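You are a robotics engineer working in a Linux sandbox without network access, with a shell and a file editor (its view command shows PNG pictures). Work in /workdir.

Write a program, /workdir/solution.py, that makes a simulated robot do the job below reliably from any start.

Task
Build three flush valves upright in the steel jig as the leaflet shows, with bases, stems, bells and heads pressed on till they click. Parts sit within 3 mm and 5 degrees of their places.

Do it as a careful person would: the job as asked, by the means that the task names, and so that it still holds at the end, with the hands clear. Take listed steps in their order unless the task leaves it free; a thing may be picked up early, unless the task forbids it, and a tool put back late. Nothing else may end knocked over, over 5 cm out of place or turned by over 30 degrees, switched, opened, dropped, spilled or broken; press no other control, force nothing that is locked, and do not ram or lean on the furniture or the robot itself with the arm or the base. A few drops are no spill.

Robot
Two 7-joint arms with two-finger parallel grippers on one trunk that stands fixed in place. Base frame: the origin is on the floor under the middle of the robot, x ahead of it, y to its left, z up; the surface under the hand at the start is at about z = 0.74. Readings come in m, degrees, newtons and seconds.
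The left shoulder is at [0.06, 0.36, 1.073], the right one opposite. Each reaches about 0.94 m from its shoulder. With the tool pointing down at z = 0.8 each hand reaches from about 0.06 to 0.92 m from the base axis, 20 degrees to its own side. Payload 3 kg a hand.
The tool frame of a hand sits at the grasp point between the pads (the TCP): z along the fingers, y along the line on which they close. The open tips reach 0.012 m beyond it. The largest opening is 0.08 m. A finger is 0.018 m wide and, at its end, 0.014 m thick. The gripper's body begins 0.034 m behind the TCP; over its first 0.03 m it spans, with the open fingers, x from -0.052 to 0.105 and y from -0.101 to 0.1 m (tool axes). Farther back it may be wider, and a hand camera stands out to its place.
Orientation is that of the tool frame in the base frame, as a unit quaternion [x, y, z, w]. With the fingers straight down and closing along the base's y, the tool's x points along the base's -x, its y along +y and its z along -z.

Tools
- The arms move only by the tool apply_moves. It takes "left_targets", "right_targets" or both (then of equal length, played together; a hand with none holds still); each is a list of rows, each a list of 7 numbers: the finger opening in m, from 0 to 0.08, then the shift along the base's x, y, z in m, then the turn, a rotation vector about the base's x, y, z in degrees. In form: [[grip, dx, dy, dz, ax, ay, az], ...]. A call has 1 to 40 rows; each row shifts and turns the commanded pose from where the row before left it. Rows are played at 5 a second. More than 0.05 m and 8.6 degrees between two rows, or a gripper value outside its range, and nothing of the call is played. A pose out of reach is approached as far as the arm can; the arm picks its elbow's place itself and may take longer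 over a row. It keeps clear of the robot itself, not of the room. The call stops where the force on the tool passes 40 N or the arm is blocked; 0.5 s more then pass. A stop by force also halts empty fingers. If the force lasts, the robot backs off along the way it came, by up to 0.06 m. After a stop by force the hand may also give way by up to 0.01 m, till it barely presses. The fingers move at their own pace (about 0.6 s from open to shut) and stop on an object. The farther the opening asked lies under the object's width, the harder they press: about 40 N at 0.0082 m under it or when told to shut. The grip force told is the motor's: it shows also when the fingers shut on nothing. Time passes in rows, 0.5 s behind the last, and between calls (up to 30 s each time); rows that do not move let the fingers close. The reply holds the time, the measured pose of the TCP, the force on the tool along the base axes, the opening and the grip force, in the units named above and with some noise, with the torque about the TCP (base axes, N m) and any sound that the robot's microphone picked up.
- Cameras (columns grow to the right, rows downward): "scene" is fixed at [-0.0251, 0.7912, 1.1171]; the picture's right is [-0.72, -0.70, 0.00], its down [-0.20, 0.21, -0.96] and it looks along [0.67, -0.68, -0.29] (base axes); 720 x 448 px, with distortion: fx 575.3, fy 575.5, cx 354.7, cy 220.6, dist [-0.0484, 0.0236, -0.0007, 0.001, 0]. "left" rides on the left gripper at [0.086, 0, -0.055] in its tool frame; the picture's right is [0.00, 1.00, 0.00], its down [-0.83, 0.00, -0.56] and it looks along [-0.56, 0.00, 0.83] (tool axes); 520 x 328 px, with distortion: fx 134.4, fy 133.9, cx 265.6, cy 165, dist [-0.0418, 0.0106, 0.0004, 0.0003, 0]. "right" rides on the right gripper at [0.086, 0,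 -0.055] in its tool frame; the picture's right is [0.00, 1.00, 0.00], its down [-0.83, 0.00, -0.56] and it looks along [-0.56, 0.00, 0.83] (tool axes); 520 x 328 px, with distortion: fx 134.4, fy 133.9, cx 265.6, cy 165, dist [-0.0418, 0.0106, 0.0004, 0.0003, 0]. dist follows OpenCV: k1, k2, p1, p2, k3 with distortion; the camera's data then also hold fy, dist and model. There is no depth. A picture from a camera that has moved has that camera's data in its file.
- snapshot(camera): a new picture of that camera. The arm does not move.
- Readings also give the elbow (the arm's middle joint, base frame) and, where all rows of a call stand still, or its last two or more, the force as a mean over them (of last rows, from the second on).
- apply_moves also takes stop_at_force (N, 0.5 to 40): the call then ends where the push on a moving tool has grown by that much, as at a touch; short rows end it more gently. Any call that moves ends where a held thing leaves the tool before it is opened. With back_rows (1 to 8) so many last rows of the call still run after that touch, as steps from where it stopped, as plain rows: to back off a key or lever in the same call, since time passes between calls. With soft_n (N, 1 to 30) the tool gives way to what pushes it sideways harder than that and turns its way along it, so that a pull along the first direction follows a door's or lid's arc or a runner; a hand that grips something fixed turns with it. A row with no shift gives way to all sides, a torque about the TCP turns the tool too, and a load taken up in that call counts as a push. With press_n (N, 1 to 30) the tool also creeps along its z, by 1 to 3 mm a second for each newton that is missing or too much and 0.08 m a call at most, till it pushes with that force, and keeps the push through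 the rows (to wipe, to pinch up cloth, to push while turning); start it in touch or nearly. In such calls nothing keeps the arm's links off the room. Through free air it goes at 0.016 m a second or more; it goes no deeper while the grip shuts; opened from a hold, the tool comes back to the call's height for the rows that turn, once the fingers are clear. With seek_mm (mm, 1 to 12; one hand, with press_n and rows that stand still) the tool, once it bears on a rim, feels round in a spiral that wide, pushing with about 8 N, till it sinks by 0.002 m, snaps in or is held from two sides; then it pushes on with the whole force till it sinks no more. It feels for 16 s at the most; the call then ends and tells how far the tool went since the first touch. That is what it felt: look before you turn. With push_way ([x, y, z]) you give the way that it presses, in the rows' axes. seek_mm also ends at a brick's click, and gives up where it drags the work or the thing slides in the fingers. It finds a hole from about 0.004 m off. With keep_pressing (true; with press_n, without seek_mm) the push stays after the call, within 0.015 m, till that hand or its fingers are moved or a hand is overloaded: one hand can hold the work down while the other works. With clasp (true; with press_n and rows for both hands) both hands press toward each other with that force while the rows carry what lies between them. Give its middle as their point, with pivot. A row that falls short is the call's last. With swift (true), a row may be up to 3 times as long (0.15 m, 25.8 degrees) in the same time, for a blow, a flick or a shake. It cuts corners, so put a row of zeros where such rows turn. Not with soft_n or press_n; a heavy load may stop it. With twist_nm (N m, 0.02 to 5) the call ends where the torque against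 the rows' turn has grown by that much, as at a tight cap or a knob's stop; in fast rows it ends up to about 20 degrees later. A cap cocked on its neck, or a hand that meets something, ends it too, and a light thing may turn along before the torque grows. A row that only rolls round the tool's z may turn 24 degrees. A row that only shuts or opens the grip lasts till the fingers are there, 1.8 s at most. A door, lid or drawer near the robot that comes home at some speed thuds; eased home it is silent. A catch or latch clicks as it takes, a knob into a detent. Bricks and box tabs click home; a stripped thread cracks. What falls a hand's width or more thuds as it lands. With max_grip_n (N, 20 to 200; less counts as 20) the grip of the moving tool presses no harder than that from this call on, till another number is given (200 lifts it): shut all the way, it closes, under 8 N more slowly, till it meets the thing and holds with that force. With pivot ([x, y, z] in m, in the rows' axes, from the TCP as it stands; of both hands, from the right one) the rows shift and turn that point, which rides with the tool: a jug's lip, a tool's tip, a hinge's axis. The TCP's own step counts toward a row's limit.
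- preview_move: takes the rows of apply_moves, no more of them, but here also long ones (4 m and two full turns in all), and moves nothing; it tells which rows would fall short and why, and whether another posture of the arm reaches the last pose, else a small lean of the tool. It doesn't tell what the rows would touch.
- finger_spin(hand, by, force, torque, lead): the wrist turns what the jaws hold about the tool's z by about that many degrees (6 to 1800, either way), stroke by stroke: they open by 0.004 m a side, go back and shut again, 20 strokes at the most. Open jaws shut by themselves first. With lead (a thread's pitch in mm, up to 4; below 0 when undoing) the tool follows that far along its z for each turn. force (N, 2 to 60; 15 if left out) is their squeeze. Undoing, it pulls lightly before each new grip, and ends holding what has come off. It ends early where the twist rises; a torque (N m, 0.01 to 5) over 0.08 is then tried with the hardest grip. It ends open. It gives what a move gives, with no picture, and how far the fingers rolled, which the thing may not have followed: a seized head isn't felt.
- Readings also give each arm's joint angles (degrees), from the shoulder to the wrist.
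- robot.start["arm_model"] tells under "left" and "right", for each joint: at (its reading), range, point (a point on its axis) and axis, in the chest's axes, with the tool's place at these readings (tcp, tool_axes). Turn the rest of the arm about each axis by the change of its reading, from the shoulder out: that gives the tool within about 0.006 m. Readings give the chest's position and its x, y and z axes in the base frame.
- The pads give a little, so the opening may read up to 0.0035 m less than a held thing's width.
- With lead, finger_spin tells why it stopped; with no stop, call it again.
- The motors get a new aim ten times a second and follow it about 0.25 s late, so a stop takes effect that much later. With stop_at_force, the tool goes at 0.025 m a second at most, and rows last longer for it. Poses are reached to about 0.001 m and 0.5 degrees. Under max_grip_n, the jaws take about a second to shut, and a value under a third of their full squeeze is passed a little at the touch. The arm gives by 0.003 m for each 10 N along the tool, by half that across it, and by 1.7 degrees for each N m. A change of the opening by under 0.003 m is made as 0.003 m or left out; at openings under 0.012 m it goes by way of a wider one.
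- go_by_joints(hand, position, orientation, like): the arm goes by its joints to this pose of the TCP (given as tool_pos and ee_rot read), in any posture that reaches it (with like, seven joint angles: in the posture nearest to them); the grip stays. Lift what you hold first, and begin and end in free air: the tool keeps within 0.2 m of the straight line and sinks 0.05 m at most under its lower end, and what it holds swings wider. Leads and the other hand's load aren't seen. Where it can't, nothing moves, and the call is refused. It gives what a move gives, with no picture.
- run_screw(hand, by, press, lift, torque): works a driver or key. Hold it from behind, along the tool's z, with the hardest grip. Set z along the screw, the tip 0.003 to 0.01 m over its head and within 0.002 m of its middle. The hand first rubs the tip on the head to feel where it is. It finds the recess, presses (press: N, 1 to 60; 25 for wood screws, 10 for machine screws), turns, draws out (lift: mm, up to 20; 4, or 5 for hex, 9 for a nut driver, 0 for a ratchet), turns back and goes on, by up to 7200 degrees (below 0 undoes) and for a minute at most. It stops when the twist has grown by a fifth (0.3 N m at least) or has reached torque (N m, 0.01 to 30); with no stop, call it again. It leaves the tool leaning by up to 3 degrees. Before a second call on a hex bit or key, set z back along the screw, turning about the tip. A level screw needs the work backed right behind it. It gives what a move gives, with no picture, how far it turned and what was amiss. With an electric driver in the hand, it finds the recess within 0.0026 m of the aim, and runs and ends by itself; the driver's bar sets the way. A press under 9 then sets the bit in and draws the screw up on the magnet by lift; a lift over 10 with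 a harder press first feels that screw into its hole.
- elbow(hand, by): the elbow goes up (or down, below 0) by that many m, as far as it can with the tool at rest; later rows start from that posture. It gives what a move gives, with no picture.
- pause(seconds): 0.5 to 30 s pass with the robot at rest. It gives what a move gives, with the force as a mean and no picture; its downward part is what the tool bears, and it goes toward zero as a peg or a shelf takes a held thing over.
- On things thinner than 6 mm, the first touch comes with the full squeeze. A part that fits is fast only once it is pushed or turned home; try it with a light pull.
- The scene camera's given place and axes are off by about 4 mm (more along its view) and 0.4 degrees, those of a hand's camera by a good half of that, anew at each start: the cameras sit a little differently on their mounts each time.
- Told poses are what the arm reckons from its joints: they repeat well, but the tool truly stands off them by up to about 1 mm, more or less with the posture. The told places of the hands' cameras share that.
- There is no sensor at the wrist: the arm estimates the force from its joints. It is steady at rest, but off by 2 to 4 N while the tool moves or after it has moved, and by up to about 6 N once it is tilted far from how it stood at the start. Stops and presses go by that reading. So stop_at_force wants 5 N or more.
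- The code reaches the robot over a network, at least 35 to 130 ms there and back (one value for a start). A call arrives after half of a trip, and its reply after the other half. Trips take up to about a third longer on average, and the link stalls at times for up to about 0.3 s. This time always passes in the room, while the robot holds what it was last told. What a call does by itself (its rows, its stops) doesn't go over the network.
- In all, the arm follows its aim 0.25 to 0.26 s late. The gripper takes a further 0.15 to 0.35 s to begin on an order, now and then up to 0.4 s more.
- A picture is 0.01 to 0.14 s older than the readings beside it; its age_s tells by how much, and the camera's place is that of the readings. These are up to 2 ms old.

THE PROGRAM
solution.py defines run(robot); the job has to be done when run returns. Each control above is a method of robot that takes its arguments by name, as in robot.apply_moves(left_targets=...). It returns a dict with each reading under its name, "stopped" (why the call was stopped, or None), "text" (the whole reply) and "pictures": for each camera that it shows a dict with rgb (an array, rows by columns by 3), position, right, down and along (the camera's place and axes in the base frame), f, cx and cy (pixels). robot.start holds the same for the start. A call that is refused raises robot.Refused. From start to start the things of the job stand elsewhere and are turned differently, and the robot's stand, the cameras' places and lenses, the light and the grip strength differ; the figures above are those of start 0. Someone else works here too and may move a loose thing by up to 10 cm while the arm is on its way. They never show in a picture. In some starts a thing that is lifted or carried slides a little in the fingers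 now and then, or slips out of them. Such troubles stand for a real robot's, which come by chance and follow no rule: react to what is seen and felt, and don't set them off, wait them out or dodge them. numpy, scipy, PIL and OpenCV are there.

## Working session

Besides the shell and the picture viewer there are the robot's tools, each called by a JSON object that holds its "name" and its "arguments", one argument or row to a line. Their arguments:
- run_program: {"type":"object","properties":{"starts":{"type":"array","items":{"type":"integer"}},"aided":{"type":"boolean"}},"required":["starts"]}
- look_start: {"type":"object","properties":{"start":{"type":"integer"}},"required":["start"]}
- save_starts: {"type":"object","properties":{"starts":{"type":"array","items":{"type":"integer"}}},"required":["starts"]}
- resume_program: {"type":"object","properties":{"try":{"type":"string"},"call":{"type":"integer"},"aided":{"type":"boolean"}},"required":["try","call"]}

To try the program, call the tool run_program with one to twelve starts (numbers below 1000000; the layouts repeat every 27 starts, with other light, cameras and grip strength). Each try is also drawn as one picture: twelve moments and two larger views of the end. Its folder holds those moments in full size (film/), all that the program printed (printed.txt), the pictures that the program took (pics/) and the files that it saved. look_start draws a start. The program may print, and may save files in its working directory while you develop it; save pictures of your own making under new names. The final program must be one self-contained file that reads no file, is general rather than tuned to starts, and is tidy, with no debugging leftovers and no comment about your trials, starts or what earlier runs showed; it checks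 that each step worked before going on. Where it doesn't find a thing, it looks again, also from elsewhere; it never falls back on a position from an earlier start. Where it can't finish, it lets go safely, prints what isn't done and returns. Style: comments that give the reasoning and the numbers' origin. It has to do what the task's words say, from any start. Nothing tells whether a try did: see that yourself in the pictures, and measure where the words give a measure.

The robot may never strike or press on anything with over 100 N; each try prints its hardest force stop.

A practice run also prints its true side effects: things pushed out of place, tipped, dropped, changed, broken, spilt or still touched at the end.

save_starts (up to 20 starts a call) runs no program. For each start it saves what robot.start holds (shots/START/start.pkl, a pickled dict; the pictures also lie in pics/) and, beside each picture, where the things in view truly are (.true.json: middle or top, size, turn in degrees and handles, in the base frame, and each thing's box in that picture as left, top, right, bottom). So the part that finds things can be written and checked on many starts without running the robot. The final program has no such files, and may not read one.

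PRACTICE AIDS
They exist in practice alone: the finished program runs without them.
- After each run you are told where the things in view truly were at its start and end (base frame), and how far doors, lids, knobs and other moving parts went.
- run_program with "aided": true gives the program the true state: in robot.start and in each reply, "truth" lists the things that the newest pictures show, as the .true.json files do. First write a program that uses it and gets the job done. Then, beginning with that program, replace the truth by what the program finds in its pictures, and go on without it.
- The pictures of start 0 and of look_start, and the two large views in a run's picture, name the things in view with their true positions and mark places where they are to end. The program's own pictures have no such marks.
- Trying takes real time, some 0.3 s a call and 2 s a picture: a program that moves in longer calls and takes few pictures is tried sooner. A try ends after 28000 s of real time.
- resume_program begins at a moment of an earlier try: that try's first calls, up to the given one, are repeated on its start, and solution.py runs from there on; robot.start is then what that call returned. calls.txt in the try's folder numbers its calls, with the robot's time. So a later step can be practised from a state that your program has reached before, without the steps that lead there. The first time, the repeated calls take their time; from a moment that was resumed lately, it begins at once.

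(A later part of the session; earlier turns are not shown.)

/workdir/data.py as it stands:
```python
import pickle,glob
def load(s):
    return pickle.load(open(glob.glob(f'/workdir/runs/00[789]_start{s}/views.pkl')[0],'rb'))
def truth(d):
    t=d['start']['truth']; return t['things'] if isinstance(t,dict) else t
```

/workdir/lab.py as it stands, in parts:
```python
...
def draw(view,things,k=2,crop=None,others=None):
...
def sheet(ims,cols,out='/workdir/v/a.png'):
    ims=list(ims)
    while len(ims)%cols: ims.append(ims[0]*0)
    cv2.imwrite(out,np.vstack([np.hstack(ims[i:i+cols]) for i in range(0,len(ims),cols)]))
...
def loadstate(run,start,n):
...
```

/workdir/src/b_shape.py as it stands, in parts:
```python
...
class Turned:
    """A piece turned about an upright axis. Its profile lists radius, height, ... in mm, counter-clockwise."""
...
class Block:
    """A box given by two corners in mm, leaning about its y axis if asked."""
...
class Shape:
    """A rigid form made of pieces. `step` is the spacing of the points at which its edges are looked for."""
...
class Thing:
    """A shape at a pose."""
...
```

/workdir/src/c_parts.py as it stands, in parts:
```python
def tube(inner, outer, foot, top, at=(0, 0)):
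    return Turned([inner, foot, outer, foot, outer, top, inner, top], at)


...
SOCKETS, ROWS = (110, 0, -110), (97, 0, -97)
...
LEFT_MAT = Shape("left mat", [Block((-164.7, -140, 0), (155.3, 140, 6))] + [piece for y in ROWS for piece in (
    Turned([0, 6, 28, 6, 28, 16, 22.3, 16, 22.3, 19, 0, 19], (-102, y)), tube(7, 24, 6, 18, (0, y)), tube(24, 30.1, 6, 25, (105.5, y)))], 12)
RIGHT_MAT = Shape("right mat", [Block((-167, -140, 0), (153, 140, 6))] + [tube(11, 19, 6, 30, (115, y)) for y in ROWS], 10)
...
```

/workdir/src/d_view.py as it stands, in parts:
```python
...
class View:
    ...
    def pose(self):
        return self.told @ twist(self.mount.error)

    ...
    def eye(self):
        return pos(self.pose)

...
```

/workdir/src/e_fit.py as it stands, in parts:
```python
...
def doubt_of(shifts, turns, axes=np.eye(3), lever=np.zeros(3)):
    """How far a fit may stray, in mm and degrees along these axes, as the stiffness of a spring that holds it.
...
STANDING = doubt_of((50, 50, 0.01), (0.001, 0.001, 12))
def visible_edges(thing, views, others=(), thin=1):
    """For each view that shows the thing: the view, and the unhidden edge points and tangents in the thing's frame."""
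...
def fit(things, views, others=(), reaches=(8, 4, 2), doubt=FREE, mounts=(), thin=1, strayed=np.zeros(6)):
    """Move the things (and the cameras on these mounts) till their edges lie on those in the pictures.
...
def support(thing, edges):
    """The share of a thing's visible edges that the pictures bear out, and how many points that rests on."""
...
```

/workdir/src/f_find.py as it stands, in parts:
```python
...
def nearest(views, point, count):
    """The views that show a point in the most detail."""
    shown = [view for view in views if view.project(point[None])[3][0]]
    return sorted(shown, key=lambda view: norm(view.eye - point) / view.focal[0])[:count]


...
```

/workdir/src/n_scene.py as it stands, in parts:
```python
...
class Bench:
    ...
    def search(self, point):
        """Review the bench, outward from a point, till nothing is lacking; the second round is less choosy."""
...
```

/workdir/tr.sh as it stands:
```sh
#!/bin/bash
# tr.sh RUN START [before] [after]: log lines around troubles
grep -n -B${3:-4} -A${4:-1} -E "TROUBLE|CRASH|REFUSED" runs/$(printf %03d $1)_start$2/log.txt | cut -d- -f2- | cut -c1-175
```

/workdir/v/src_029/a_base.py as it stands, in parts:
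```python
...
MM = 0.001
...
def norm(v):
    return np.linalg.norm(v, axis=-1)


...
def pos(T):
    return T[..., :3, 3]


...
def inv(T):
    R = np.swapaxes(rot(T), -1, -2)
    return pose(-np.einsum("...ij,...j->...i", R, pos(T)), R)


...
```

View /workdir/v/a.png

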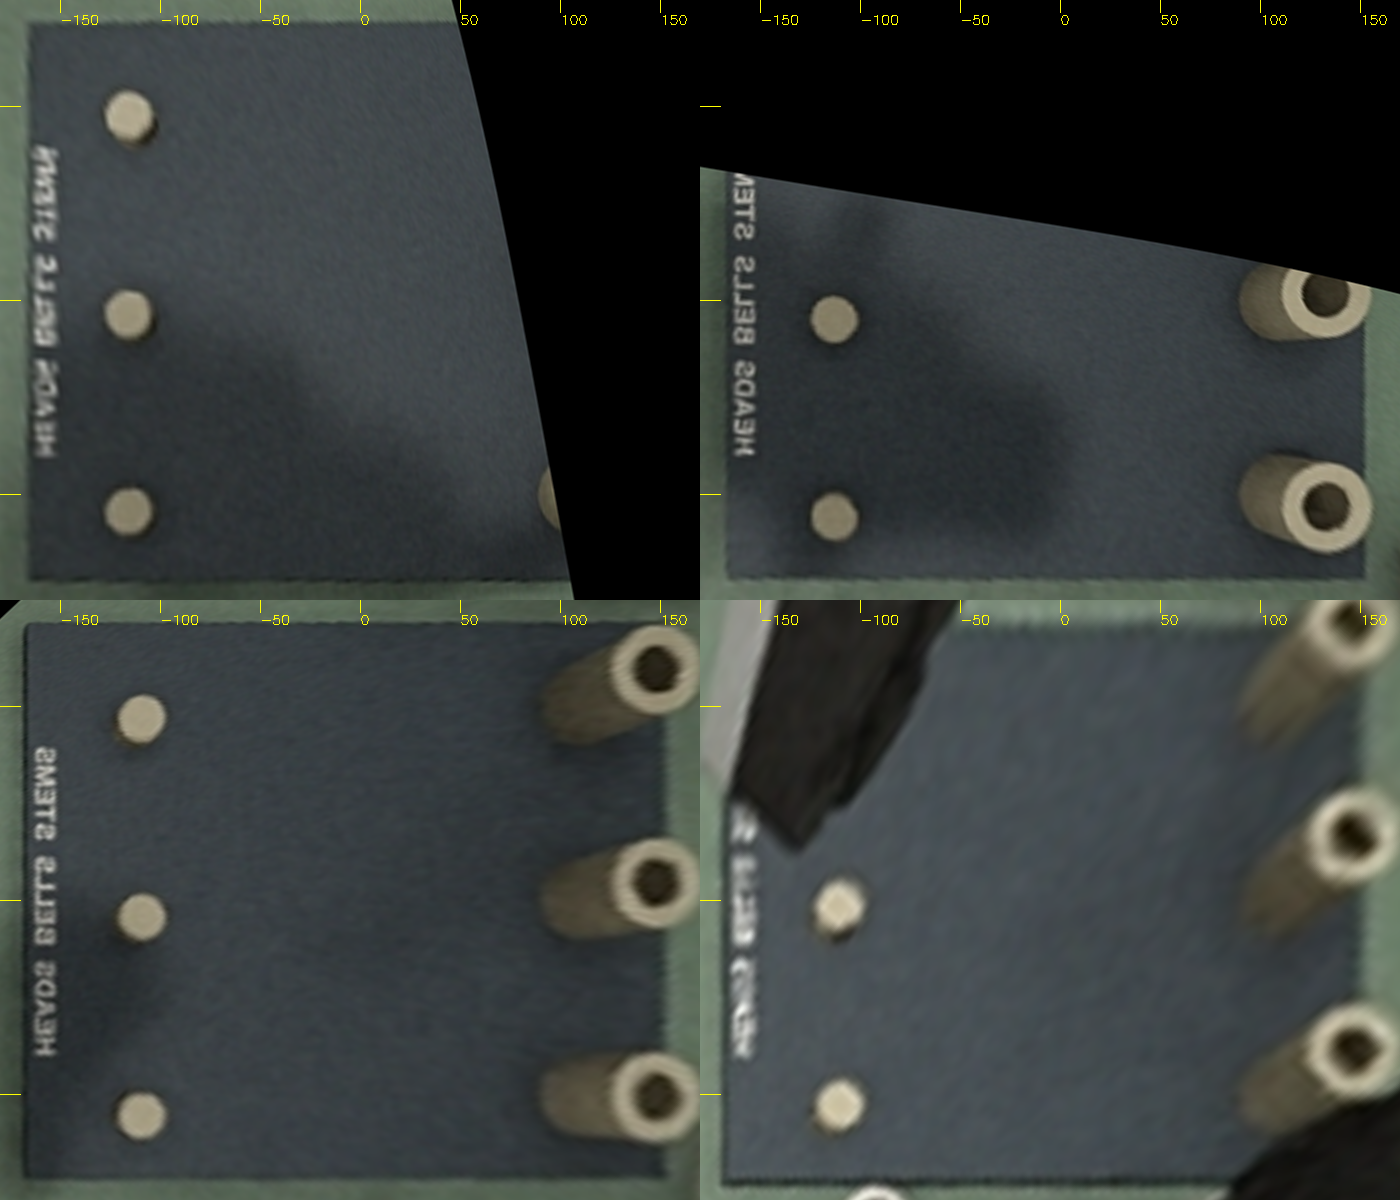

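```bash
cd /workdir && export OMP_NUM_THREADS=1 OPENBLAS_NUM_THREADS=1 && cat > t34.py <<'E'
from lab import *
from scipy.optimize import minimize
data_=[]
for run,st,n in ((30,108,109),(30,131,114),(30,131,110),(30,131,80)):
    s=loadstate(run,st,n); mat=next(t for t in s.world if t.shape is RIGHT_MAT)
    P=Thing(Shape('m',[Block((-167,-140,0),(153,140,6))],10),mat.pose.copy())
    known=[t for t in s.world if t is not mat]
    fit([P],s.views,known,(4,3,2,2),STANDING); print(run,st,n,round(P.support,2),(pos(P.pose)-pos(mat.pose))*1e3)
    data_.append((s.views,P.pose,known))
def blobs(i):
    # circle tops, fitted one by one as free rings
    out=[]
    views,T,known=data_[i]
    for x,r,h,ri in ((-113,12,14,0),(109,20,34,11)):
        for y in (97,0,-97):
            best=None
            for dh in (-6,0,6,12):
                sh=Shape('p',[Turned([ri,-3,r,-3,r,0,ri,0])],4)
                t=Thing(sh,T@pose(np.array([x,y,h+dh])*MM))
                fit([t],views,known,(6,5,4,3,2,2),doubt_of((20,20,20),(.01,.01,.01)))
                if best is None or t.support>best.support: best=t
            out.append((pos(inv(T)@best.pose)*1e3).round(1).tolist()+[round(best.support,2),best.seen])
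    return out
for i in range(len(data_)):
    print(*blobs(i),sep='\n'); print()
E
python t34.py
```

```text
30 108 109 0.84 [-0.4441  0.3286 -0.0002]
30 131 114 0.8 [-0.1648  0.7078 -0.0001]
30 131 110 0.76 [-0.4563  0.0871 -0.0004]
30 131 80 0.73 [-0.4372 -0.1227 -0.0003]
[-112.4, 104.3, 15.1, np.float64(0.49), 120]
[-113.5, 7.5, 15.6, np.float64(0.49), 114]
[-112.5, -89.3, 10.7, np.float64(0.49), 80]
[111.2, 97.0, 33.3, np.float64(0.77), 169]
[110.8, -0.9, 33.3, np.float64(0.75), 166]
[106.7, -95.4, 35.4, np.float64(0.75), 148]

[-115.2, 103.9, 14.2, np.float64(0.48), 100]
[-110.9, 6.8, 33.6, np.float64(0.66), 68]
[-114.3, -97.5, 5.6, np.float64(0.49), 80]
[108.8, 96.3, 32.8, np.float64(0.87), 250]
[108.8, -1.1, 33.0, np.float64(0.84), 262]
[108.8, -98.4, 32.9, np.float64(0.78), 169]

[-112.3, 105.2, 12.4, np.float64(0.48), 120]
[-114.0, 7.8, 4.9, np.float64(0.46), 35]
[-113.1, -89.0, 16.7, np.float64(0.45), 120]
[109.3, 97.2, 32.7, np.float64(0.79), 300]
[109.3, 0.1, 32.7, np.float64(0.81), 298]
[109.2, -96.9, 33.1, np.float64(0.81), 299]

[-112.0, 105.9, 11.2, np.float64(0.51), 118]
[-114.0, 2.9, 22.1, np.float64(0.33), 68]
[-113.8, -88.7, 15.8, np.float64(0.5), 120]
[109.3, 97.3, 32.7, np.float64(0.87), 300]
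[109.4, 0.1, 32.2, np.float64(0.85), 300]
[109.3, -97.1, 32.7, np.float64(0.87), 300]
```

```bash
cd /workdir && export OMP_NUM_THREADS=1 OPENBLAS_NUM_THREADS=1 && cat > t34.py <<'E'
from lab import *
from scipy.optimize import minimize
data_=[]
for run,st,n in ((30,108,109),(30,131,114),(30,131,110)):
    s=loadstate(run,st,n); mat=next(t for t in s.world if t.shape is RIGHT_MAT)
    P=Thing(Shape('m',[Block((-167,-140,0),(153,140,6))],10),mat.pose.copy())
    known=[t for t in s.world if t is not mat]
    fit([P],s.views,known,(4,3,2,2),STANDING)
    data_.append((s.views,P.pose,known))
def score(p,kind):
    if kind==0: x,dy,r,h=p; pieces=[Turned([0,6,r,6,r,h,0,h],(x,y+dy)) for y in ROWS]
    else: x,dy,r,h,ri=p; pieces=[tube(ri,r,6,h,(x,y+dy)) for y in ROWS]
    sh=Shape('p',pieces,3); out=[]
    for views,T,known in data_:
        t=Thing(sh,T); out.append(support(t,visible_edges(t,views,known))[0])
    return -np.mean(out)
for kind,p0 in ((0,[-113,8,11.5,13]),(1,[109,0,20,33,10.5])):
    r=minimize(score,p0,args=(kind,),method='Nelder-Mead',options=dict(initial_simplex=np.vstack([p0,p0+np.eye(len(p0))*1.5]),maxfev=90)); print(r.x,r.fun)
# left mat
s=loadstate(30,131,109)
for n in range(1,20):
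    s=loadstate(30,131,n)
    if len(s.views)>=3: print(n,len(s.views),s.things[0].shape.name)
s=loadstate(30,132,20); print(len(s.views))
E
python t34.py; grep -n "furniture left" runs/0{29,30}_*/log.txt | cut -c1-120
```

```text
[-113.0107    9.688    10.0907   13.6488] -0.6854848229212679
[109.0265  -0.1615  19.4255  33.354   11.2348] -0.8176945355845082
2
runs/030_start108/log.txt:56:417 furniture left mat sup 0.43/797 [-0.1 -0.3  0.1]
runs/030_start121/log.txt:43:305 furniture left mat sup 0.70/783 [0.8 0.3 0.1]
runs/030_start121/log.txt:76:440 furniture left mat sup 0.76/1051 [1.1 2.2 0.8]
```

```bash
cd /workdir && export OMP_NUM_THREADS=1 OPENBLAS_NUM_THREADS=1 && grep -n "found" runs/030_start121/log.txt runs/030_start108/log.txt | cut -c1-140 | head; cat > t35.py <<'E'
from lab import *
import re
ims=[]
for st in (121,108):
  for l in open('runs/030_start%d/log.txt'%st):
    m=re.search(r'found #(\d+) (base|washer|seal)',l)
    if m and len(ims)<4:
        s=loadstate(30,st,int(m[1])); mat=next(t for t in s.world if t.shape is LEFT_MAT)
        if norm(s.things[0].middle-mat.middle)<.3:
            v=nearest(s.views,mat.middle,2)
            for w in v: ims.append(draw(w,[mat],1.5,others=s.world+s.things))
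sheet(ims[:4],2)
E
python t35.py
```

```text
runs/030_start108/log.txt:34:297 found #16 washer sup 0.70/315 [589.   10.5 802.1] tilt 2 err[-1.   0.5  1.1]/0
runs/030_start108/log.txt:59:417 found #27 washer sup 0.69/308 [589.  120.9 801.7] tilt 0 err[-1.  -0.1  0.7]/0
runs/030_start108/log.txt:239:1175 found #109 head sup 0.81/560 [ 490.5 -149.3  755.2] tilt 0 err[ 0.5 -0.3  1.2]/0
```

View /workdir/v/a.png

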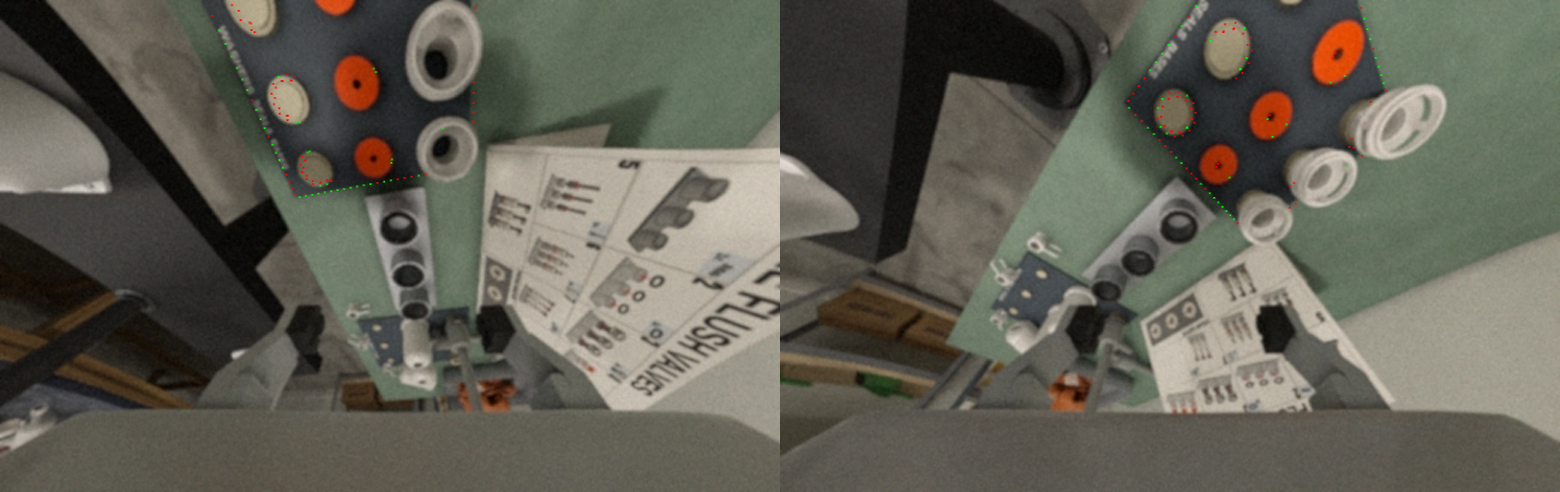

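```bash
cd /workdir && ./tr.sh 30 121 6 3 | head -70; sed -n '/^15[0-9] /p' runs/030_start121/calls.txt | head -3
```

```text
231 held #16 washer sup 0.63/67 [-0.7  0.8  0.2 -0.3  0.1 -0. ] err[ 1.  -0.7 -1.5]/0 L  
234 held #17 washer sup 0.63/67 [-0.1  0.  -0.1  0.  -0.1 -0. ] err[ 0.8 -1.1 -1.6]/0  
234 sight sup 0.44/117 [ 0.1 -0.9]  | held [-0.1  0.1  0.1  0.1 -0.1  0. ] err[ 0.9 -1.1 -1.7]/0
237 above washer [ 0.3 -0.3 12.3] F [0.8 0.  0.9] 
240 touch washer [ 0.2 -0.8  0.9] F [-0.4  0.   2.8] STOP
249 inspect #18 washer sup 0.61/123 [-0.6  0.9  1.3] tilt 0.0 err[0.1 1.2 1. ]/0
35:249 trouble TROUBLE the washer has missed its seat call 186 [709.2 144.2 879.7]
260 inspect #19 washer sup 0.58/124 [-0.6  0.9  1.1] tilt 0.0 err[0.1 1.5 0.8]/0
260 plan ----- washer left h13 p0 cost 0.3  [689.1 121.5 801.8] call 194 real 260 s
264 seen #20 washer sup 0.58 0.58/54 [-0.7 -0.  -0.1 -0.   0.  -0. ] err[-0.6  1.4  0.8]/0 
266 seen #21 washer sup 0.63 0.57/60 [-1.   0.  -0.1 -0.   0.  -0. ] err[-1.   1.5  0.7]/0 
273 STOPPED apply_moves stopped in row 2 (left hand): the held thing left the tool; the commanded pose is now the measured one
41:273 trouble TROUBLE a move was stopped (stopped in row 2 (left hand): the held thing left the tool; the commanded pose is now the measured one) call 206 [688.2 121.  812. ]
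305 furniture jig sup 0.52/1165 [ 0.9 -1.8 -0.2]
305 furniture left mat sup 0.70/783 [0.8 0.3 0.1]
305 check washer sup 0.75/275 moved 3.5 err[-0.1 -0.3 -1.8]/0
-
387 press base [ 0.6 -0.2 -2.1] F [ 0.4 -0.6  0.6] STOP
390 plan ----- base left h86 p0 cost 0.3  [774.3 233.2 787.5] call 298 real 414 s
394 seen #33 base sup 0.64 0.64/132 [ 1.3  2.2 -1.1  0.  -0.  -0. ] err[ 0.6  0.4 -0.6]/0 L 
396 seen #34 base sup 0.63 0.56/132 [ 1.3  2.1 -1.5  0.  -0.  -0. ] err[ 0.6  0.4 -1. ]/0 L 
404 grip gap 71.1 40.8 [-0.1 -0.1  1.3 -0.6 -0.2  0.3] [-1.4 -2.4  8.7]
408 STOPPED apply_moves stopped in row 1 (left hand): the force on the tool passed its limit at 40 N (the readings are from after the stop); the commanded pose is now the meas
75:408 trouble TROUBLE a move was stopped (stopped in row 1 (left hand): the force on the tool passed its limit at 40 N (the readings are from after the stop); the commanded p
440 furniture left mat sup 0.76/1051 [1.1 2.2 0.8]
440 check seal sup 0.90/234 moved 3.1 err[-0.4 -0.2 -1.4]/0
440 check seal sup 0.90/235 moved 3.5 err[-0.3 -0.2 -0.8]/0
-
646 above stem [-0.3 -0.2 11.7] F [ 0.1  1.3 -3.2] 
648 touch stem [-0.4 -0.3  1.9] F [ 1.6  2.6 -0.5] STOP
652 HEARD apply  snap
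652 press stem [ 1.6 -0.4  0.5] F [2.4 2.6 0.4] STOP
660 plan ----- stem right h138 p-89 cost 1.5  [ 864.3 -301.8  764.5] call 526 real 754 s
667 seen #64 stem sup 0.67 0.67/107 [ -3.8 -10.8  -0.1   0.1   0.1  -0.7] err[ 1.2  0.8 -0.3]/93 L *0.14@11
290.5  849. ]
671 plan ----- stem right h138 p-89 cost 1.4  [ 861.2 -311.2  764.7] call 532 real 762 s
675 seen #65 stem sup 0.66 0.66/119 [-0.3 -0.7  0.   0.  -0.  -0.1] err[ 1.   0.3 -0.2]/93 0.64@2 0.64@2
677 seen #66 stem sup 0.68 0.64/117 [-0.3 -0.8  0.   0.   0.  -0.2] err[ 1.1  0.3 -0.2]/93 
150 210.4 s go_by_joints
151 211.5 s pause
152 211.5 s snapshot
```

```bash
cd /workdir && cp -r src v/src_030 && cat > solution.py <<'E'
import numpy as np
def run(robot):
    def bell():
        t=robot.snapshot(camera='right'); t=t['truth']; t=t['things'] if isinstance(t,dict) else t
        b=[x for x in t if 'bell' in x['name']]
        x=min(b,key=lambda x:np.linalg.norm(np.subtract(x['centre'],[.56,-.57,.82])))
        return np.round(np.array(x['centre'])*1e3,1),x['tilt']
    def mv(tag,rows,**k):
        r=robot.apply_moves(right_targets=rows,**k)
        print(tag,np.round(np.array(r['right_tool_pos'])*1e3,1),'gap %.1f'%(r['right_finger_gap']*1e3),r['right_finger_force'],r['right_wrist_force'],r['stopped'],*bell())
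    print(robot.start['right_tool_pos'],robot.start['right_finger_gap'],*bell())
    Z=[0]*6
    mv('open',[[.08]+Z]*2)
    mv('wait',[[.08]+Z]*5)
    mv('up10',[[.08,0,0,.005,0,0,0]]*2)
    mv('wait',[[.08]+Z]*10)
    mv('down',[[.08,0,0,-.002,0,0,0]]*9,stop_at_force=12)
    mv('up15',[[.08,0,0,.005,0,0,0]]*3)
    mv('down',[[.08,0,0,-.002,0,0,0]]*12,stop_at_force=25)
    mv('up15',[[.08,0,0,.005,0,0,0]]*4)
E
```

```text
(no output)
```

{"name": "resume_program", "arguments": {
  "try": "030_start131",
  "call": 642,
  "aided": true
}}

```text
start 131: the program ran to its end; ended at 873 s after 17 calls; force stops 0; side effects: fv bell2 is still touched; picture: runs/031_start131/film.png
truly, at the start (base frame, m): outlet washer middle [0.617, 0.377, 0.759], turned -90.0 degrees; disc seal middle [0.719, 0.377, 0.76], turned -90.0 degrees; outlet washer middle [0.617, 0.28, 0.759], turned -90.0 degrees; disc seal middle [0.719, 0.28, 0.76], turned -90.0 degrees; outlet washer middle [0.617, 0.183, 0.759], turned -90.0 degrees; disc seal middle [0.719, 0.183, 0.76], turned -90.0 degrees; outlet base middle [0.825, 0.377, 0.787], turned -90.0 degrees; overflow stem middle [0.831, -0.263, 0.866], turned -90.0 degrees; valve bell middle [0.719, -0.263, 0.805], turned -90.0 degrees; lifting head middle [0.598, -0.104, 0.754], turned -58.0 degrees; outlet base middle [0.825, 0.28, 0.787], turned -65.0 degrees; overflow stem middle [0.98, -0.279, 0.848], turned 92.0 degrees; valve bell middle [0.719, -0.36, 0.805], turned -50.0 degrees; lifting head middle [0.609, -0.366, 0.76], turned -90.0 degrees; outlet base middle [0.825, 0.183, 0.787], turned -40.0 degrees; overflow stem middle [0.875, -0.514, 0.763], turned -60.0 degrees
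truly, at the end (base frame, m): outlet washer middle [0.74, -0.04, 0.801], turned -150.0 degrees; disc seal middle [0.741, 0.069, 0.812], turned -100.0 degrees; outlet washer middle [0.741, 0.07, 0.801], turned -101.0 degrees; disc seal middle [0.739, -0.149, 0.812], turned -90.0 degrees; outlet washer middle [0.74, -0.151, 0.801], turned -85.0 degrees; disc seal middle [0.74, -0.041, 0.812], turned -131.0 degrees; outlet base middle [0.74, -0.151, 0.797], turned -99.0 degrees; overflow stem middle [0.741, 0.069, 0.928], turned -90.0 degrees; valve bell middle [0.561, -0.18, 0.799], turned -55.0 degrees; lifting head middle [0.598, -0.104, 0.754], turned -58.0 degrees; outlet base middle [0.74, -0.04, 0.797], turned -100.0 degrees; overflow stem middle [0.98, -0.279, 0.848], turned 92.0 degrees; valve bell middle [0.558, -0.564, 0.81], turned -65.0 degrees; lifting head middle [0.609, -0.366, 0.76], turned -90.0 degrees; outlet base middle [0.741, 0.07, 0.797], turned -100.0 degrees; overflow stem middle [0.74, -0.041, 0.928], turned -78.0 degrees
[0.5612, -0.5699, 0.8345] 0.0668 [ 561. -570.  799.] 0
open [ 560.3 -569.   834.4] gap 79.8 0.3 [0.9, 0.2, -0.2] None [ 558. -564.  800.] 1
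wait [ 560.3 -569.1  834.4] gap 79.8 0.6 [1.0, 0.3, -0.3] None [ 558. -564.  800.] 1
up10 [ 560.1 -569.5  843.6] gap 79.8 0.1 [0.9, 0.4, -0.6] None [ 557. -564.  809.] 1
wait [ 560.2 -569.4  843.5] gap 79.8 0.0 [0.9, 0.4, -0.6] None [ 558. -564.  809.] 1
down [ 560.9 -569.7  834.1] gap 79.8 0.1 [1.1, 0.2, -0.8] stopped in row 9 (right hand): the force on the tool changed by as much as was asked; the commanded pose now lies on the row's line, as far along as the tool got [ 558. -564.  800.] 1
up15 [ 560.4 -569.4  848.3] gap 79.8 0.0 [0.9, 1.2, -2.0] None [ 558. -564.  814.] 1
down [ 561.8 -570.9  833.8] gap 79.8 0.1 [-3.6, -1.4, 18.1] None [ 559. -565.  799.] 0
up15 [ 560.7 -569.2  844.7] gap 79.8 0.1 [-0.5, 0.9, -0.8] None [ 558. -564.  810.] 1
```

```bash
cd /workdir && ls runs | tail -3
cat > solution.py <<'E'
import numpy as np
def run(robot):
    def bell():
        t=robot.snapshot(camera='right'); t=t['truth']; t=t['things'] if isinstance(t,dict) else t
        b=[x for x in t if 'bell' in x['name']]
        x=min(b,key=lambda x:np.linalg.norm(np.subtract(x['centre'],[.56,-.57,.82])))
        return np.round(np.array(x['centre'])*1e3,1),x['tilt']
    def mv(tag,rows,**k):
        r=robot.apply_moves(right_targets=rows,**k)
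        b=bell()
        print(tag,np.round(np.array(r['right_tool_pos'])*1e3,1),'gap %.1f'%(r['right_finger_gap']*1e3),r['right_finger_force'],r['right_wrist_force'],(r['stopped'] or '')[:20],*b)
        return r,b
    from scipy.spatial.transform import Rotation
    R=Rotation.from_quat(robot.start['right_ee_rot']).as_matrix(); print(R.round(2))
    Z=[0]*6
    def test():
        r,b=mv(' up',[[.08,0,0,.005,0,0,0]]*3)
        if b[0][2]<803: print('FREE'); return True
        mv(' down',[[.08,0,0,-.002,0,0,0]]*12,stop_at_force=8)
    mv('open',[[.08]+Z]*2)
    mv('close light',[[.065]+Z]*3); mv('open',[[.08]+Z]*3)
    if test(): return
    mv('down hard',[[.08,0,0,-.0012,0,0,0]]*30,stop_at_force=33)
    mv('relax',[[.08,0,0,.003,0,0,0]]*3)
    if test(): return
    mv('down',[[.08,0,0,-.0012,0,0,0]]*20,stop_at_force=20)
    mv('twist',[[.08,0,0,0,0,0,5]]*5); mv('back',[[.08,0,0,0,0,0,-5]]*5)
    if test(): return
    mv('down',[[.08,0,0,-.0012,0,0,0]]*20,stop_at_force=20)
    y=R[:,1]*np.sign(R[:,1]@[-3,6,0])
    mv('side',[[.08,*(y*.002),0,0,0]]*4)
    if test(): return
E
```

```text
030_start131
030_start132
031_start131
```

{"name": "resume_program", "arguments": {
  "try": "030_start131",
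  "call": 642,
  "aided": true
}}

```text
start 131: the program ran to its end; ended at 894 s after 36 calls; force stops 0; side effects: fv bell2 is still touched; picture: runs/032_start131/film.png
truly, at the start (base frame, m): outlet washer middle [0.617, 0.377, 0.759], turned -90.0 degrees; disc seal middle [0.719, 0.377, 0.76], turned -90.0 degrees; outlet washer middle [0.617, 0.28, 0.759], turned -90.0 degrees; disc seal middle [0.719, 0.28, 0.76], turned -90.0 degrees; outlet washer middle [0.617, 0.183, 0.759], turned -90.0 degrees; disc seal middle [0.719, 0.183, 0.76], turned -90.0 degrees; outlet base middle [0.825, 0.377, 0.787], turned -90.0 degrees; overflow stem middle [0.831, -0.263, 0.866], turned -90.0 degrees; valve bell middle [0.719, -0.263, 0.805], turned -90.0 degrees; lifting head middle [0.598, -0.104, 0.754], turned -58.0 degrees; outlet base middle [0.825, 0.28, 0.787], turned -65.0 degrees; overflow stem middle [0.98, -0.279, 0.848], turned 92.0 degrees; valve bell middle [0.719, -0.36, 0.805], turned -50.0 degrees; lifting head middle [0.609, -0.366, 0.76], turned -90.0 degrees; outlet base middle [0.825, 0.183, 0.787], turned -40.0 degrees; overflow stem middle [0.875, -0.514, 0.763], turned -60.0 degrees
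truly, at the end (base frame, m): disc seal middle [0.741, 0.069, 0.812], turned -100.0 degrees; disc seal middle [0.739, -0.149, 0.812], turned -90.0 degrees; disc seal middle [0.74, -0.041, 0.812], turned -131.0 degrees; outlet base middle [0.74, -0.151, 0.797], turned -99.0 degrees; overflow stem middle [0.741, 0.069, 0.928], turned -90.0 degrees; valve bell middle [0.561, -0.18, 0.799], turned -55.0 degrees; lifting head middle [0.598, -0.104, 0.754], turned -58.0 degrees; outlet base middle [0.74, -0.04, 0.797], turned -100.0 degrees; overflow stem middle [0.98, -0.279, 0.848], turned 92.0 degrees; valve bell middle [0.556, -0.559, 0.799], turned -64.0 degrees; lifting head middle [0.609, -0.366, 0.76], turned -90.0 degrees; outlet base middle [0.741, 0.07, 0.797], turned -100.0 degrees; overflow stem middle [0.74, -0.041, 0.928], turned -78.0 degrees; valve bell middle [0.703, -0.526, 0.779], turned -87.0 degrees; lifting head middle [0.552, -0.391, 0.76], turned -118.0 degrees; bell and stem board middle [0.715, -0.36, 0.756], turned -90.0 degrees
[[-0.91 -0.42 -0.  ]
 [-0.42  0.91  0.01]
 [-0.    0.01 -1.  ]]
open [ 560.6 -569.2  834.4] gap 79.8 0.0 [1.0, 0.3, -0.4]  [ 558. -564.  800.] 1
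close light [ 560.7 -569.2  834.4] gap 67.3 16.8 [1.1, 0.0, -0.3]  [ 560. -570.  800.] 1
open [ 560.7 -569.3  834.4] gap 80.0 0.1 [1.3, 0.0, -0.5]  [ 558. -564.  800.] 1
 up [ 560.2 -569.4  849.3] gap 80.0 0.1 [0.3, 0.7, -1.8]  [ 557. -564.  815.] 1
 down [ 561.3 -570.1  834.4] gap 80.0 0.1 [-0.3, 0.0, -0.3] stopped in row 10 (r [ 558. -565.  800.] 1
down hard [ 563.2 -572.3  833.1] gap 80.0 0.0 [0.4, 0.3, 1.7] stopped in row 14 (r [ 560. -567.  799.] 0
relax [ 562.4 -571.6  841. ] gap 80.0 0.1 [-0.2, -0.2, -1.3]  [ 559. -566.  807.] 1
 up [ 562.3 -572.4  856.1] gap 80.0 0.0 [-0.2, -0.3, -0.6]  [ 559. -566.  822.] 1
 down [ 562.5 -572.2  833.1] gap 80.0 0.2 [0.8, 0.8, 2.1]  [ 559. -567.  799.] 0
down [ 562.6 -571.4  832.8] gap 80.0 0.1 [0.4, 0.8, 1.5] stopped in row 9 (ri [ 560. -566.  799.] 0
twist [ 562.4 -572.   833.1] gap 80.0 0.0 [0.3, 0.5, 2.2]  [ 557. -568.  799.] 0
back [ 562.3 -572.3  833.2] gap 80.0 0.1 [0.1, -1.2, 3.4]  [ 559. -567.  799.] 0
 up [ 562.9 -572.3  846.9] gap 80.0 0.0 [0.3, 0.0, -1.2]  [ 559. -566.  813.] 1
 down [ 562.9 -571.8  833.2] gap 80.0 0.1 [-0.6, 0.2, -0.2] stopped in row 10 (r [ 560. -566.  799.] 0
down [ 562.9 -571.7  832.9] gap 80.0 0.0 [0.7, 1.0, 2.2] stopped in row 9 (ri [ 560. -566.  799.] 0
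side [ 559.3 -565.   832.9] gap 80.0 0.1 [0.7, -0.4, 2.9]  [ 558. -562.  802.] 4
 up [ 559.3 -564.6  846.6] gap 80.0 0.0 [0.7, -0.3, -1.6]  [ 556. -558.  813.] 1
 down [ 559.5 -564.4  833. ] gap 80.0 0.2 [0.2, -0.4, 0.2] stopped in row 10 (r [ 556. -559.  799.] 0
```

```bash
cd /workdir && sed -n 644,672p runs/030_start131/calls.txt | tr '\n' ';'; echo; ls runs/030_start131/pics | grep png | awk -F_ '$1>=0' | sed -n '120,150p' | tr '\n' ' '
```

```text
644 859.9 s apply_moves;645 861.3 s pause;646 861.4 s snapshot;647 862.6 s apply_moves;648 864.4 s apply_moves;649 866.0 s apply_moves;650 868.5 s go_by_joints;651 871.1 s go_by_joints;652 872.3 s pause;653 872.4 s snapshot;654 874.4 s go_by_joints;655 875.5 s pause;656 875.6 s snapshot;657 877.6 s go_by_joints;658 878.6 s pause;659 878.8 s snapshot;660 880.8 s go_by_joints;661 881.9 s pause;662 882.0 s snapshot;663 884.0 s go_by_joints;664 885.0 s pause;665 885.1 s snapshot;666 887.4 s go_by_joints;667 888.5 s pause;668 888.6 s snapshot;669 898.0 s go_by_joints;670 899.3 s pause;671 899.4 s snapshot;672 901.6 s go_by_joints;
434_left.png 437_left.png 447_left.png 451_left.png 455_left.png 465_left.png 468_left.png 474_right.png 477_right.png 481_right.png 491_right.png 497_right.png 499_left.png 503_right.png 505_left.png 520_right.png 524_right.png 534_right.png 538_right.png 545_right.png 550_right.png 553_right.png 556_right.png 566_right.png 573_right.png 575_left.png 580_right.png 582_left.png 596_right.png 599_right.png 602_right.png 
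```

```bash
cd /workdir && python - <<'E'
import cv2,numpy as np,glob
fs=[f for f in sorted(glob.glob('runs/030_start131/pics/*.png')) if f.split('/')[-1].split('_')[0].isdigit() and 645<=int(f.split('/')[-1].split('_')[0])<=690]
print([f.split('/')[-1] for f in fs])
ims=[cv2.putText(cv2.imread(f),f.split('/')[-1],(5,15),0,.5,(0,255,255)) for f in fs[:9]]
cv2.imwrite('v/a.png',np.vstack([np.hstack(ims[i:i+3]) for i in (0,3,6)]))
E
```

```text
['649_right.png', '652_right.png', '655_right.png', '658_right.png', '661_right.png', '665_right.png', '669_right.png', '673_right.png', '676_right.png', '686_right.png', '690_right.png']
```

View /workdir/v/a.png

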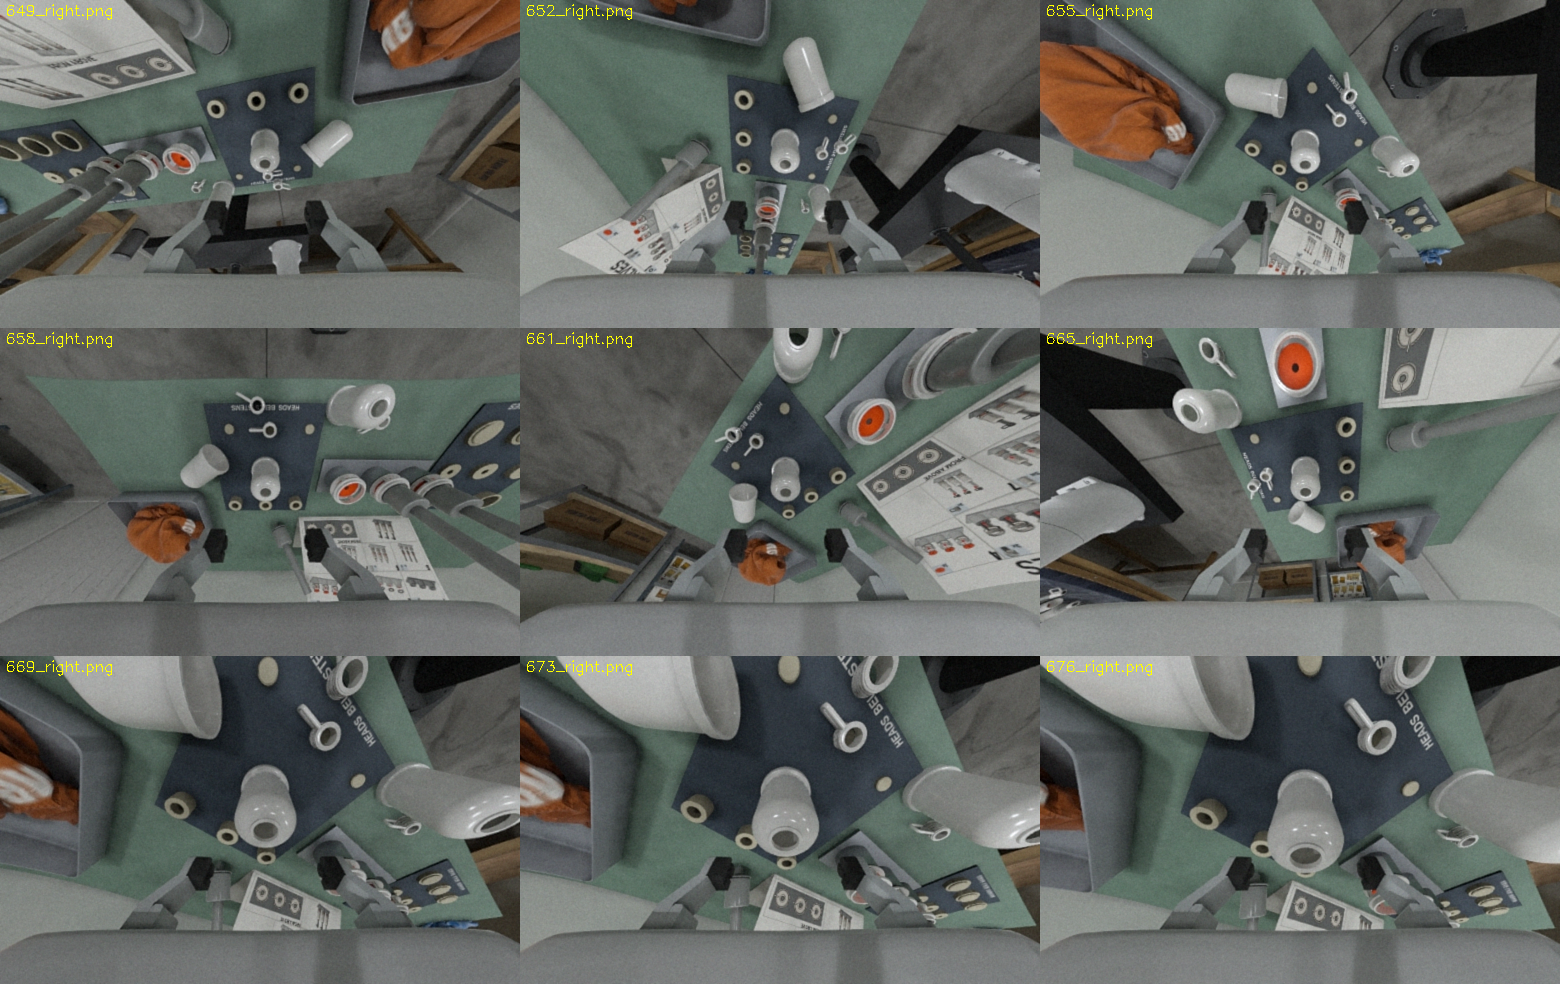

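```bash
cd /workdir && python - <<'E'
import cv2,numpy as np,glob
fs=[f for f in sorted(glob.glob('runs/030_start131/pics/*.png')) if f.split('/')[-1].split('_')[0].isdigit() and 691<=int(f.split('/')[-1].split('_')[0])<=750]
print([f.split('/')[-1] for f in fs])
ims=[cv2.putText(cv2.imread(f),f.split('/')[-1],(5,15),0,.5,(0,255,255)) for f in fs[:6]]
cv2.imwrite('v/a.png',np.vstack([np.hstack(ims[i:i+3]) for i in (0,3)]))
E
grep -n "plan\|stem" runs/030_start131/log.txt | sed -n '/^1[0-9][0-9]/p' | cut -c1-150 | tail -42
```

```text
['697_right.png', '704_right.png', '707_right.png', '711_right.png', '714_right.png', '717_right.png', '720_right.png', '723_right.png', '726_right.png', '729_right.png', '732_right.png', '735_right.png', '739_right.png', '744_right.png', '747_right.png', '750_right.png']
100:516 plan ----- seal left h10 p0 cost 0.3  [718.2 377.9 759.4] call 387 real 586 s
111:561 plan ----- stem right h120 p59 cost 1.2  [ 830.7 -263.   865.7] call 425 real 640 s
112:574 seen #54 stem sup 0.61 0.61/106 [-0.8  2.3  0.2  0.   0.   0. ] err[-1.1  2.3 -0.1]/0 L 
113:577 seen #55 stem sup 0.59 0.58/115 [-0.5  0.8  0.1  0.   0.   0. ] err[-0.8  0.8 -0.2]/0 0.64@2 0.64@2 0.64@2
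114:580 seen #56 stem sup 0.63 0.64/97 [-0.6  0.9  0.1  0.   0.   0. ] err[-0.9  0.9 -0.2]/0 0.66@2 0.66@2 0.66@2
116:591 held #57 stem sup 0.69/72 [-0.8  0.6 -1.2 -0.   0.4  0. ] err[-0.5  1.   0.5]/0 L 0.67@2 0.67@2 
118:603 held #58 stem sup 0.72/152 [-1.3  0.1  1.3 -0.  -0.4  0. ] err[-0.6  1.   0.6]/0  W
119:609 held #59 stem sup 0.68/182 [-0.   0.1  0.1 -0.   0.1  0. ] err[-0.5  1.6  0.7]/0  W
121:612 above stem [-0.  -0.  11.1] F [-1.8 -2.1  1. ] 
122:615 touch stem [-0.   0.1  2. ] F [-2.  -2.3  2. ] STOP
124:618 press stem [ 0.4 -0.   0.9] F [-1.7 -2.2  3.2] STOP
125:628 plan ----- stem right h56 p-89E cost 3.9 ASIDE to [ 603.8 -660.3] [ 873.7 -514.9  762.9] call 471 real 730 s
126:641 seen #60 stem sup 0.62 0.62/123 [ 0.5 -0.5  0.1  0.   0.   0. ] err[-0.8 -1.3 -0.1]/96 0.59@2 0.59@2 0.59@2
127:643 seen #61 stem sup 0.65 0.65/120 [ 0.5 -0.2  0.1 -0.   0.  -0. ] err[-0.8 -1.1 -0. ]/96 0.66@3 0.65@3 0.65@3
129:654 held #62 stem sup 0.62/99 [ 1.8  0.1 -1.2 -0.7  0.  -0.2] err[0.8 1.2 1.8]/95 L *0.51@4 
130:661 held #63 stem sup 0.59/99 [-0.6  0.2  1.9  0.   0.   0.2] err[-0.9  1.4 -0. ]/96 L *0.53@2 
131:666 touch stem [ 0.5  0.3 -0.7] F [ 0.5  0.8 -0.8] STOP
132:670 placed #64 stem sup 0.55/123 [-12.   -1.7  -0.1   0.1  -0.2  -1.8] err[-1.4  2.2 -0.1]/96
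133:670 plan ----- stem right h120 p-75 cost 1.0  [ 595.6 -660.8  763.9] call 499 real 769 s
134:677 seen #65 stem sup 0.58 0.58/114 [ 0.1 -0.3  0.   0.  -0.  -0.2] err[-1.   2.  -0.1]/96 
135:680 seen #66 stem sup 0.65 0.66/114 [ 0.1 -0.3 -0.   0.  -0.  -0.2] err[-1.   2.  -0.1]/96 
136:682 seen #67 stem sup 0.68 0.68/97 [ 0.1 -0.3  0.   0.  -0.  -0.2] err[-0.9  2.  -0.1]/96 
138:694 held #68 stem sup 0.50/20 [-0.   0.1 -0.1 -0.1 -0.1 -0.2] err[-0.3  2.7  1. ]/95 L  
140:708 held #69 stem sup 0.69/102 [-0.6 -0.3  3.3  0.1  0.2  0.2] err[-0.1  1.6  0.7]/0 L *0.52@3 W
141:714 held #70 stem sup 0.61/133 [-0.2  0.  -0.  -0.  -0.1 -0. ] err[-0.2  2.1  0.7]/0  W
143:717 above stem [ 0.5 -0.4 10.4] F [-1.7 -1.9  1.7] 
144:720 touch stem [ 1.1 -0.3  0.9] F [-1.6 -2.3  3.7] STOP
146:723 press stem [ 1.5  0.1 -0.4] F [-1.4 -2.5  2.5] STOP
147:732 plan ----- bell right h93 p0 cost 0.3 ASIDE to [ 559.7 -179.9] [ 718.9 -263.1  805.6] call 543 real 839 s
156:772 plan ----- bell right h93 p0 cost 0.4 ASIDE to [ 559.7 -569.9] [ 718.9 -360.1  805.7] call 575 real 877 s
166:821 plan ----- bell right h93 p0 cost 0.4 ASIDE to [ 559.7 -569.9] [ 718.5 -360.5  805.4] call 615 real 921 s
183:976 plan ----- stem right h103 p75 cost 4.1  [ 979.4 -279.   847.3] call 727 real 1092 s
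184:987 seen #90 stem sup 0.56 0.56/112 [-0.   0.2  0.   0.   0.  -0. ] err[-0.6  0.1 -0.7]/27 
185:990 seen #91 stem sup 0.64 0.65/121 [ 0.6  0.6  0.1  0.1  0.  -0. ] err[ 0.   0.4 -0.6]/27 
186:993 seen #92 stem sup 0.67 0.66/111 [ 0.8  0.8  0.1  0.1  0.  -0. ] err[ 0.3  0.6 -0.6]/27 
188:1003 held #93 stem sup 0.55/72 [-0.1  0.1  0.  -0.  -0.   0. ] err[ 0.9 -0.2  0.2]/27 0.52@2 0.51@3 0.51@2 
190:1019 held #94 stem sup 0.71/186 [-0.1  0.2  0.2 -0.  -0.2  0.1] err[-0.7 -0.2 -0.1]/0  W
191:1025 held #95 stem sup 0.67/172 [ 0.1  0.2 -0.1 -0.   0.1  0.1] err[-0.7  0.5  0.3]/0 0.65@2 W
193:1029 above stem [-0.5  0.5 11.3] F [-1.8 -1.6  2.2] 
194:1031 touch stem [-0.2  0.8  1.3] F [-2.3 -1.6  3.9] STOP
196:1034 press stem [0.3 0.3 0.1] F [-3.2 -2.   5.4] STOP
197:1043 plan ----- bell left h76 p-75 cost 0.9  [ 560.5 -179.7  799.4] call 771 real 1169 s
```

View /workdir/v/a.png

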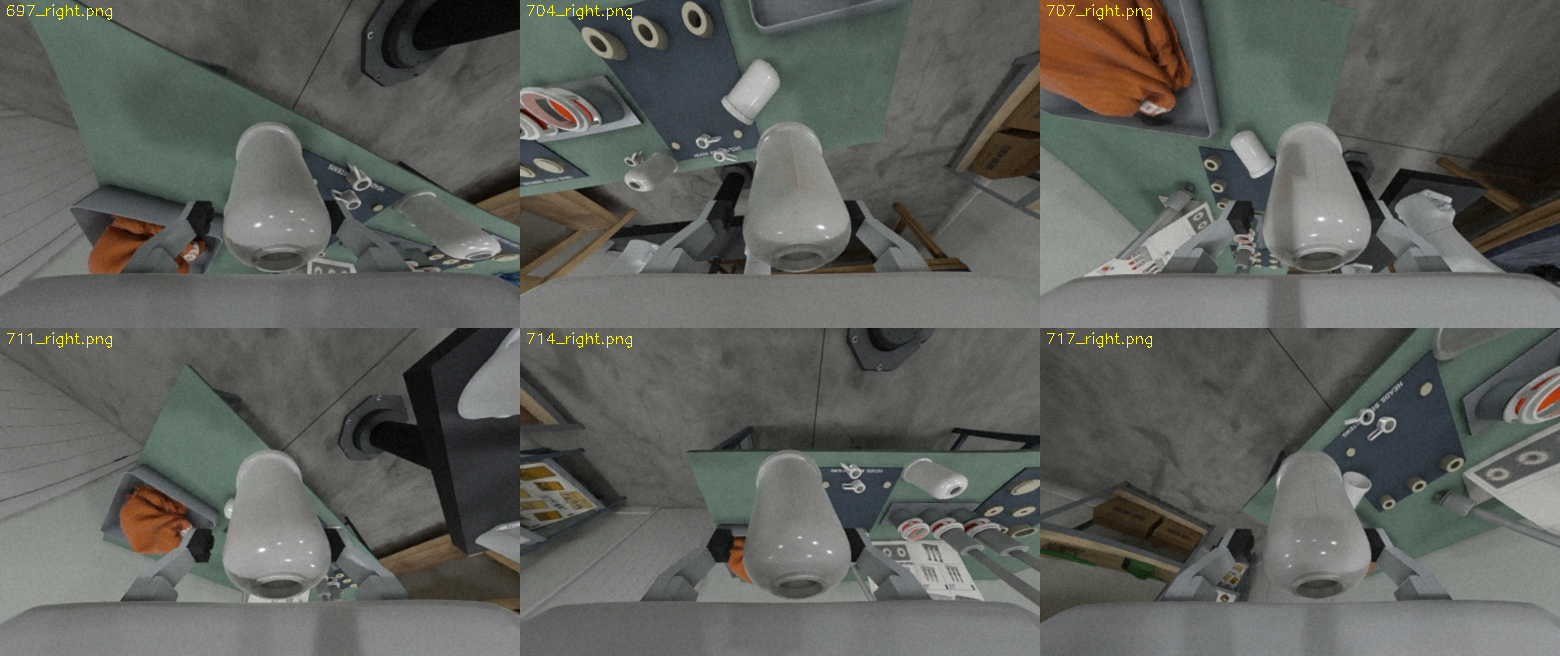

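```bash
cd /workdir && python - <<'E'
import cv2,numpy as np,glob
fs=[f for f in sorted(glob.glob('runs/030_start131/pics/*.png')) if f.split('/')[-1].split('_')[0].isdigit() and 720<=int(f.split('/')[-1].split('_')[0])<=770]
print([f.split('/')[-1] for f in fs])
ims=[cv2.putText(cv2.resize(cv2.imread(f),None,fx=.75,fy=.75),f.split('/')[-1],(5,15),0,.5,(0,255,255)) for f in fs[:12]]
cv2.imwrite('v/a.png',np.vstack([np.hstack(ims[i:i+4]) for i in (0,4,8)]))
E
sed -n 176,182p runs/030_start131/log.txt | cut -c1-150; grep -c HEARD runs/030_start131/log.txt; grep HEARD runs/030_start131/log.txt | grep -v snap
```

```text
['720_right.png', '723_right.png', '726_right.png', '729_right.png', '732_right.png', '735_right.png', '739_right.png', '744_right.png', '747_right.png', '750_right.png', '753_right.png', '756_right.png', '760_right.png', '764_right.png', '768_right.png']
888 check bell sup 0.52/591 moved 3.1 
911 HEARD go_by  thud, thud, thud
918 check bell sup 0.28/570 moved 3.3 
946 furniture right mat sup 0.62/988 [-0.8  0.1 -0.1]
946 found #87 bell sup 0.76/628 [ 761.5 -514.4  778.5] tilt 97 
946 found #88 bell sup 0.34/259 [ 924.7 -126.8  786.5] tilt 87 
976 found #89 bell sup 0.48/401 [ 762.5 -502.3  780. ] tilt 74 
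11
911 HEARD go_by  thud, thud, thud
```

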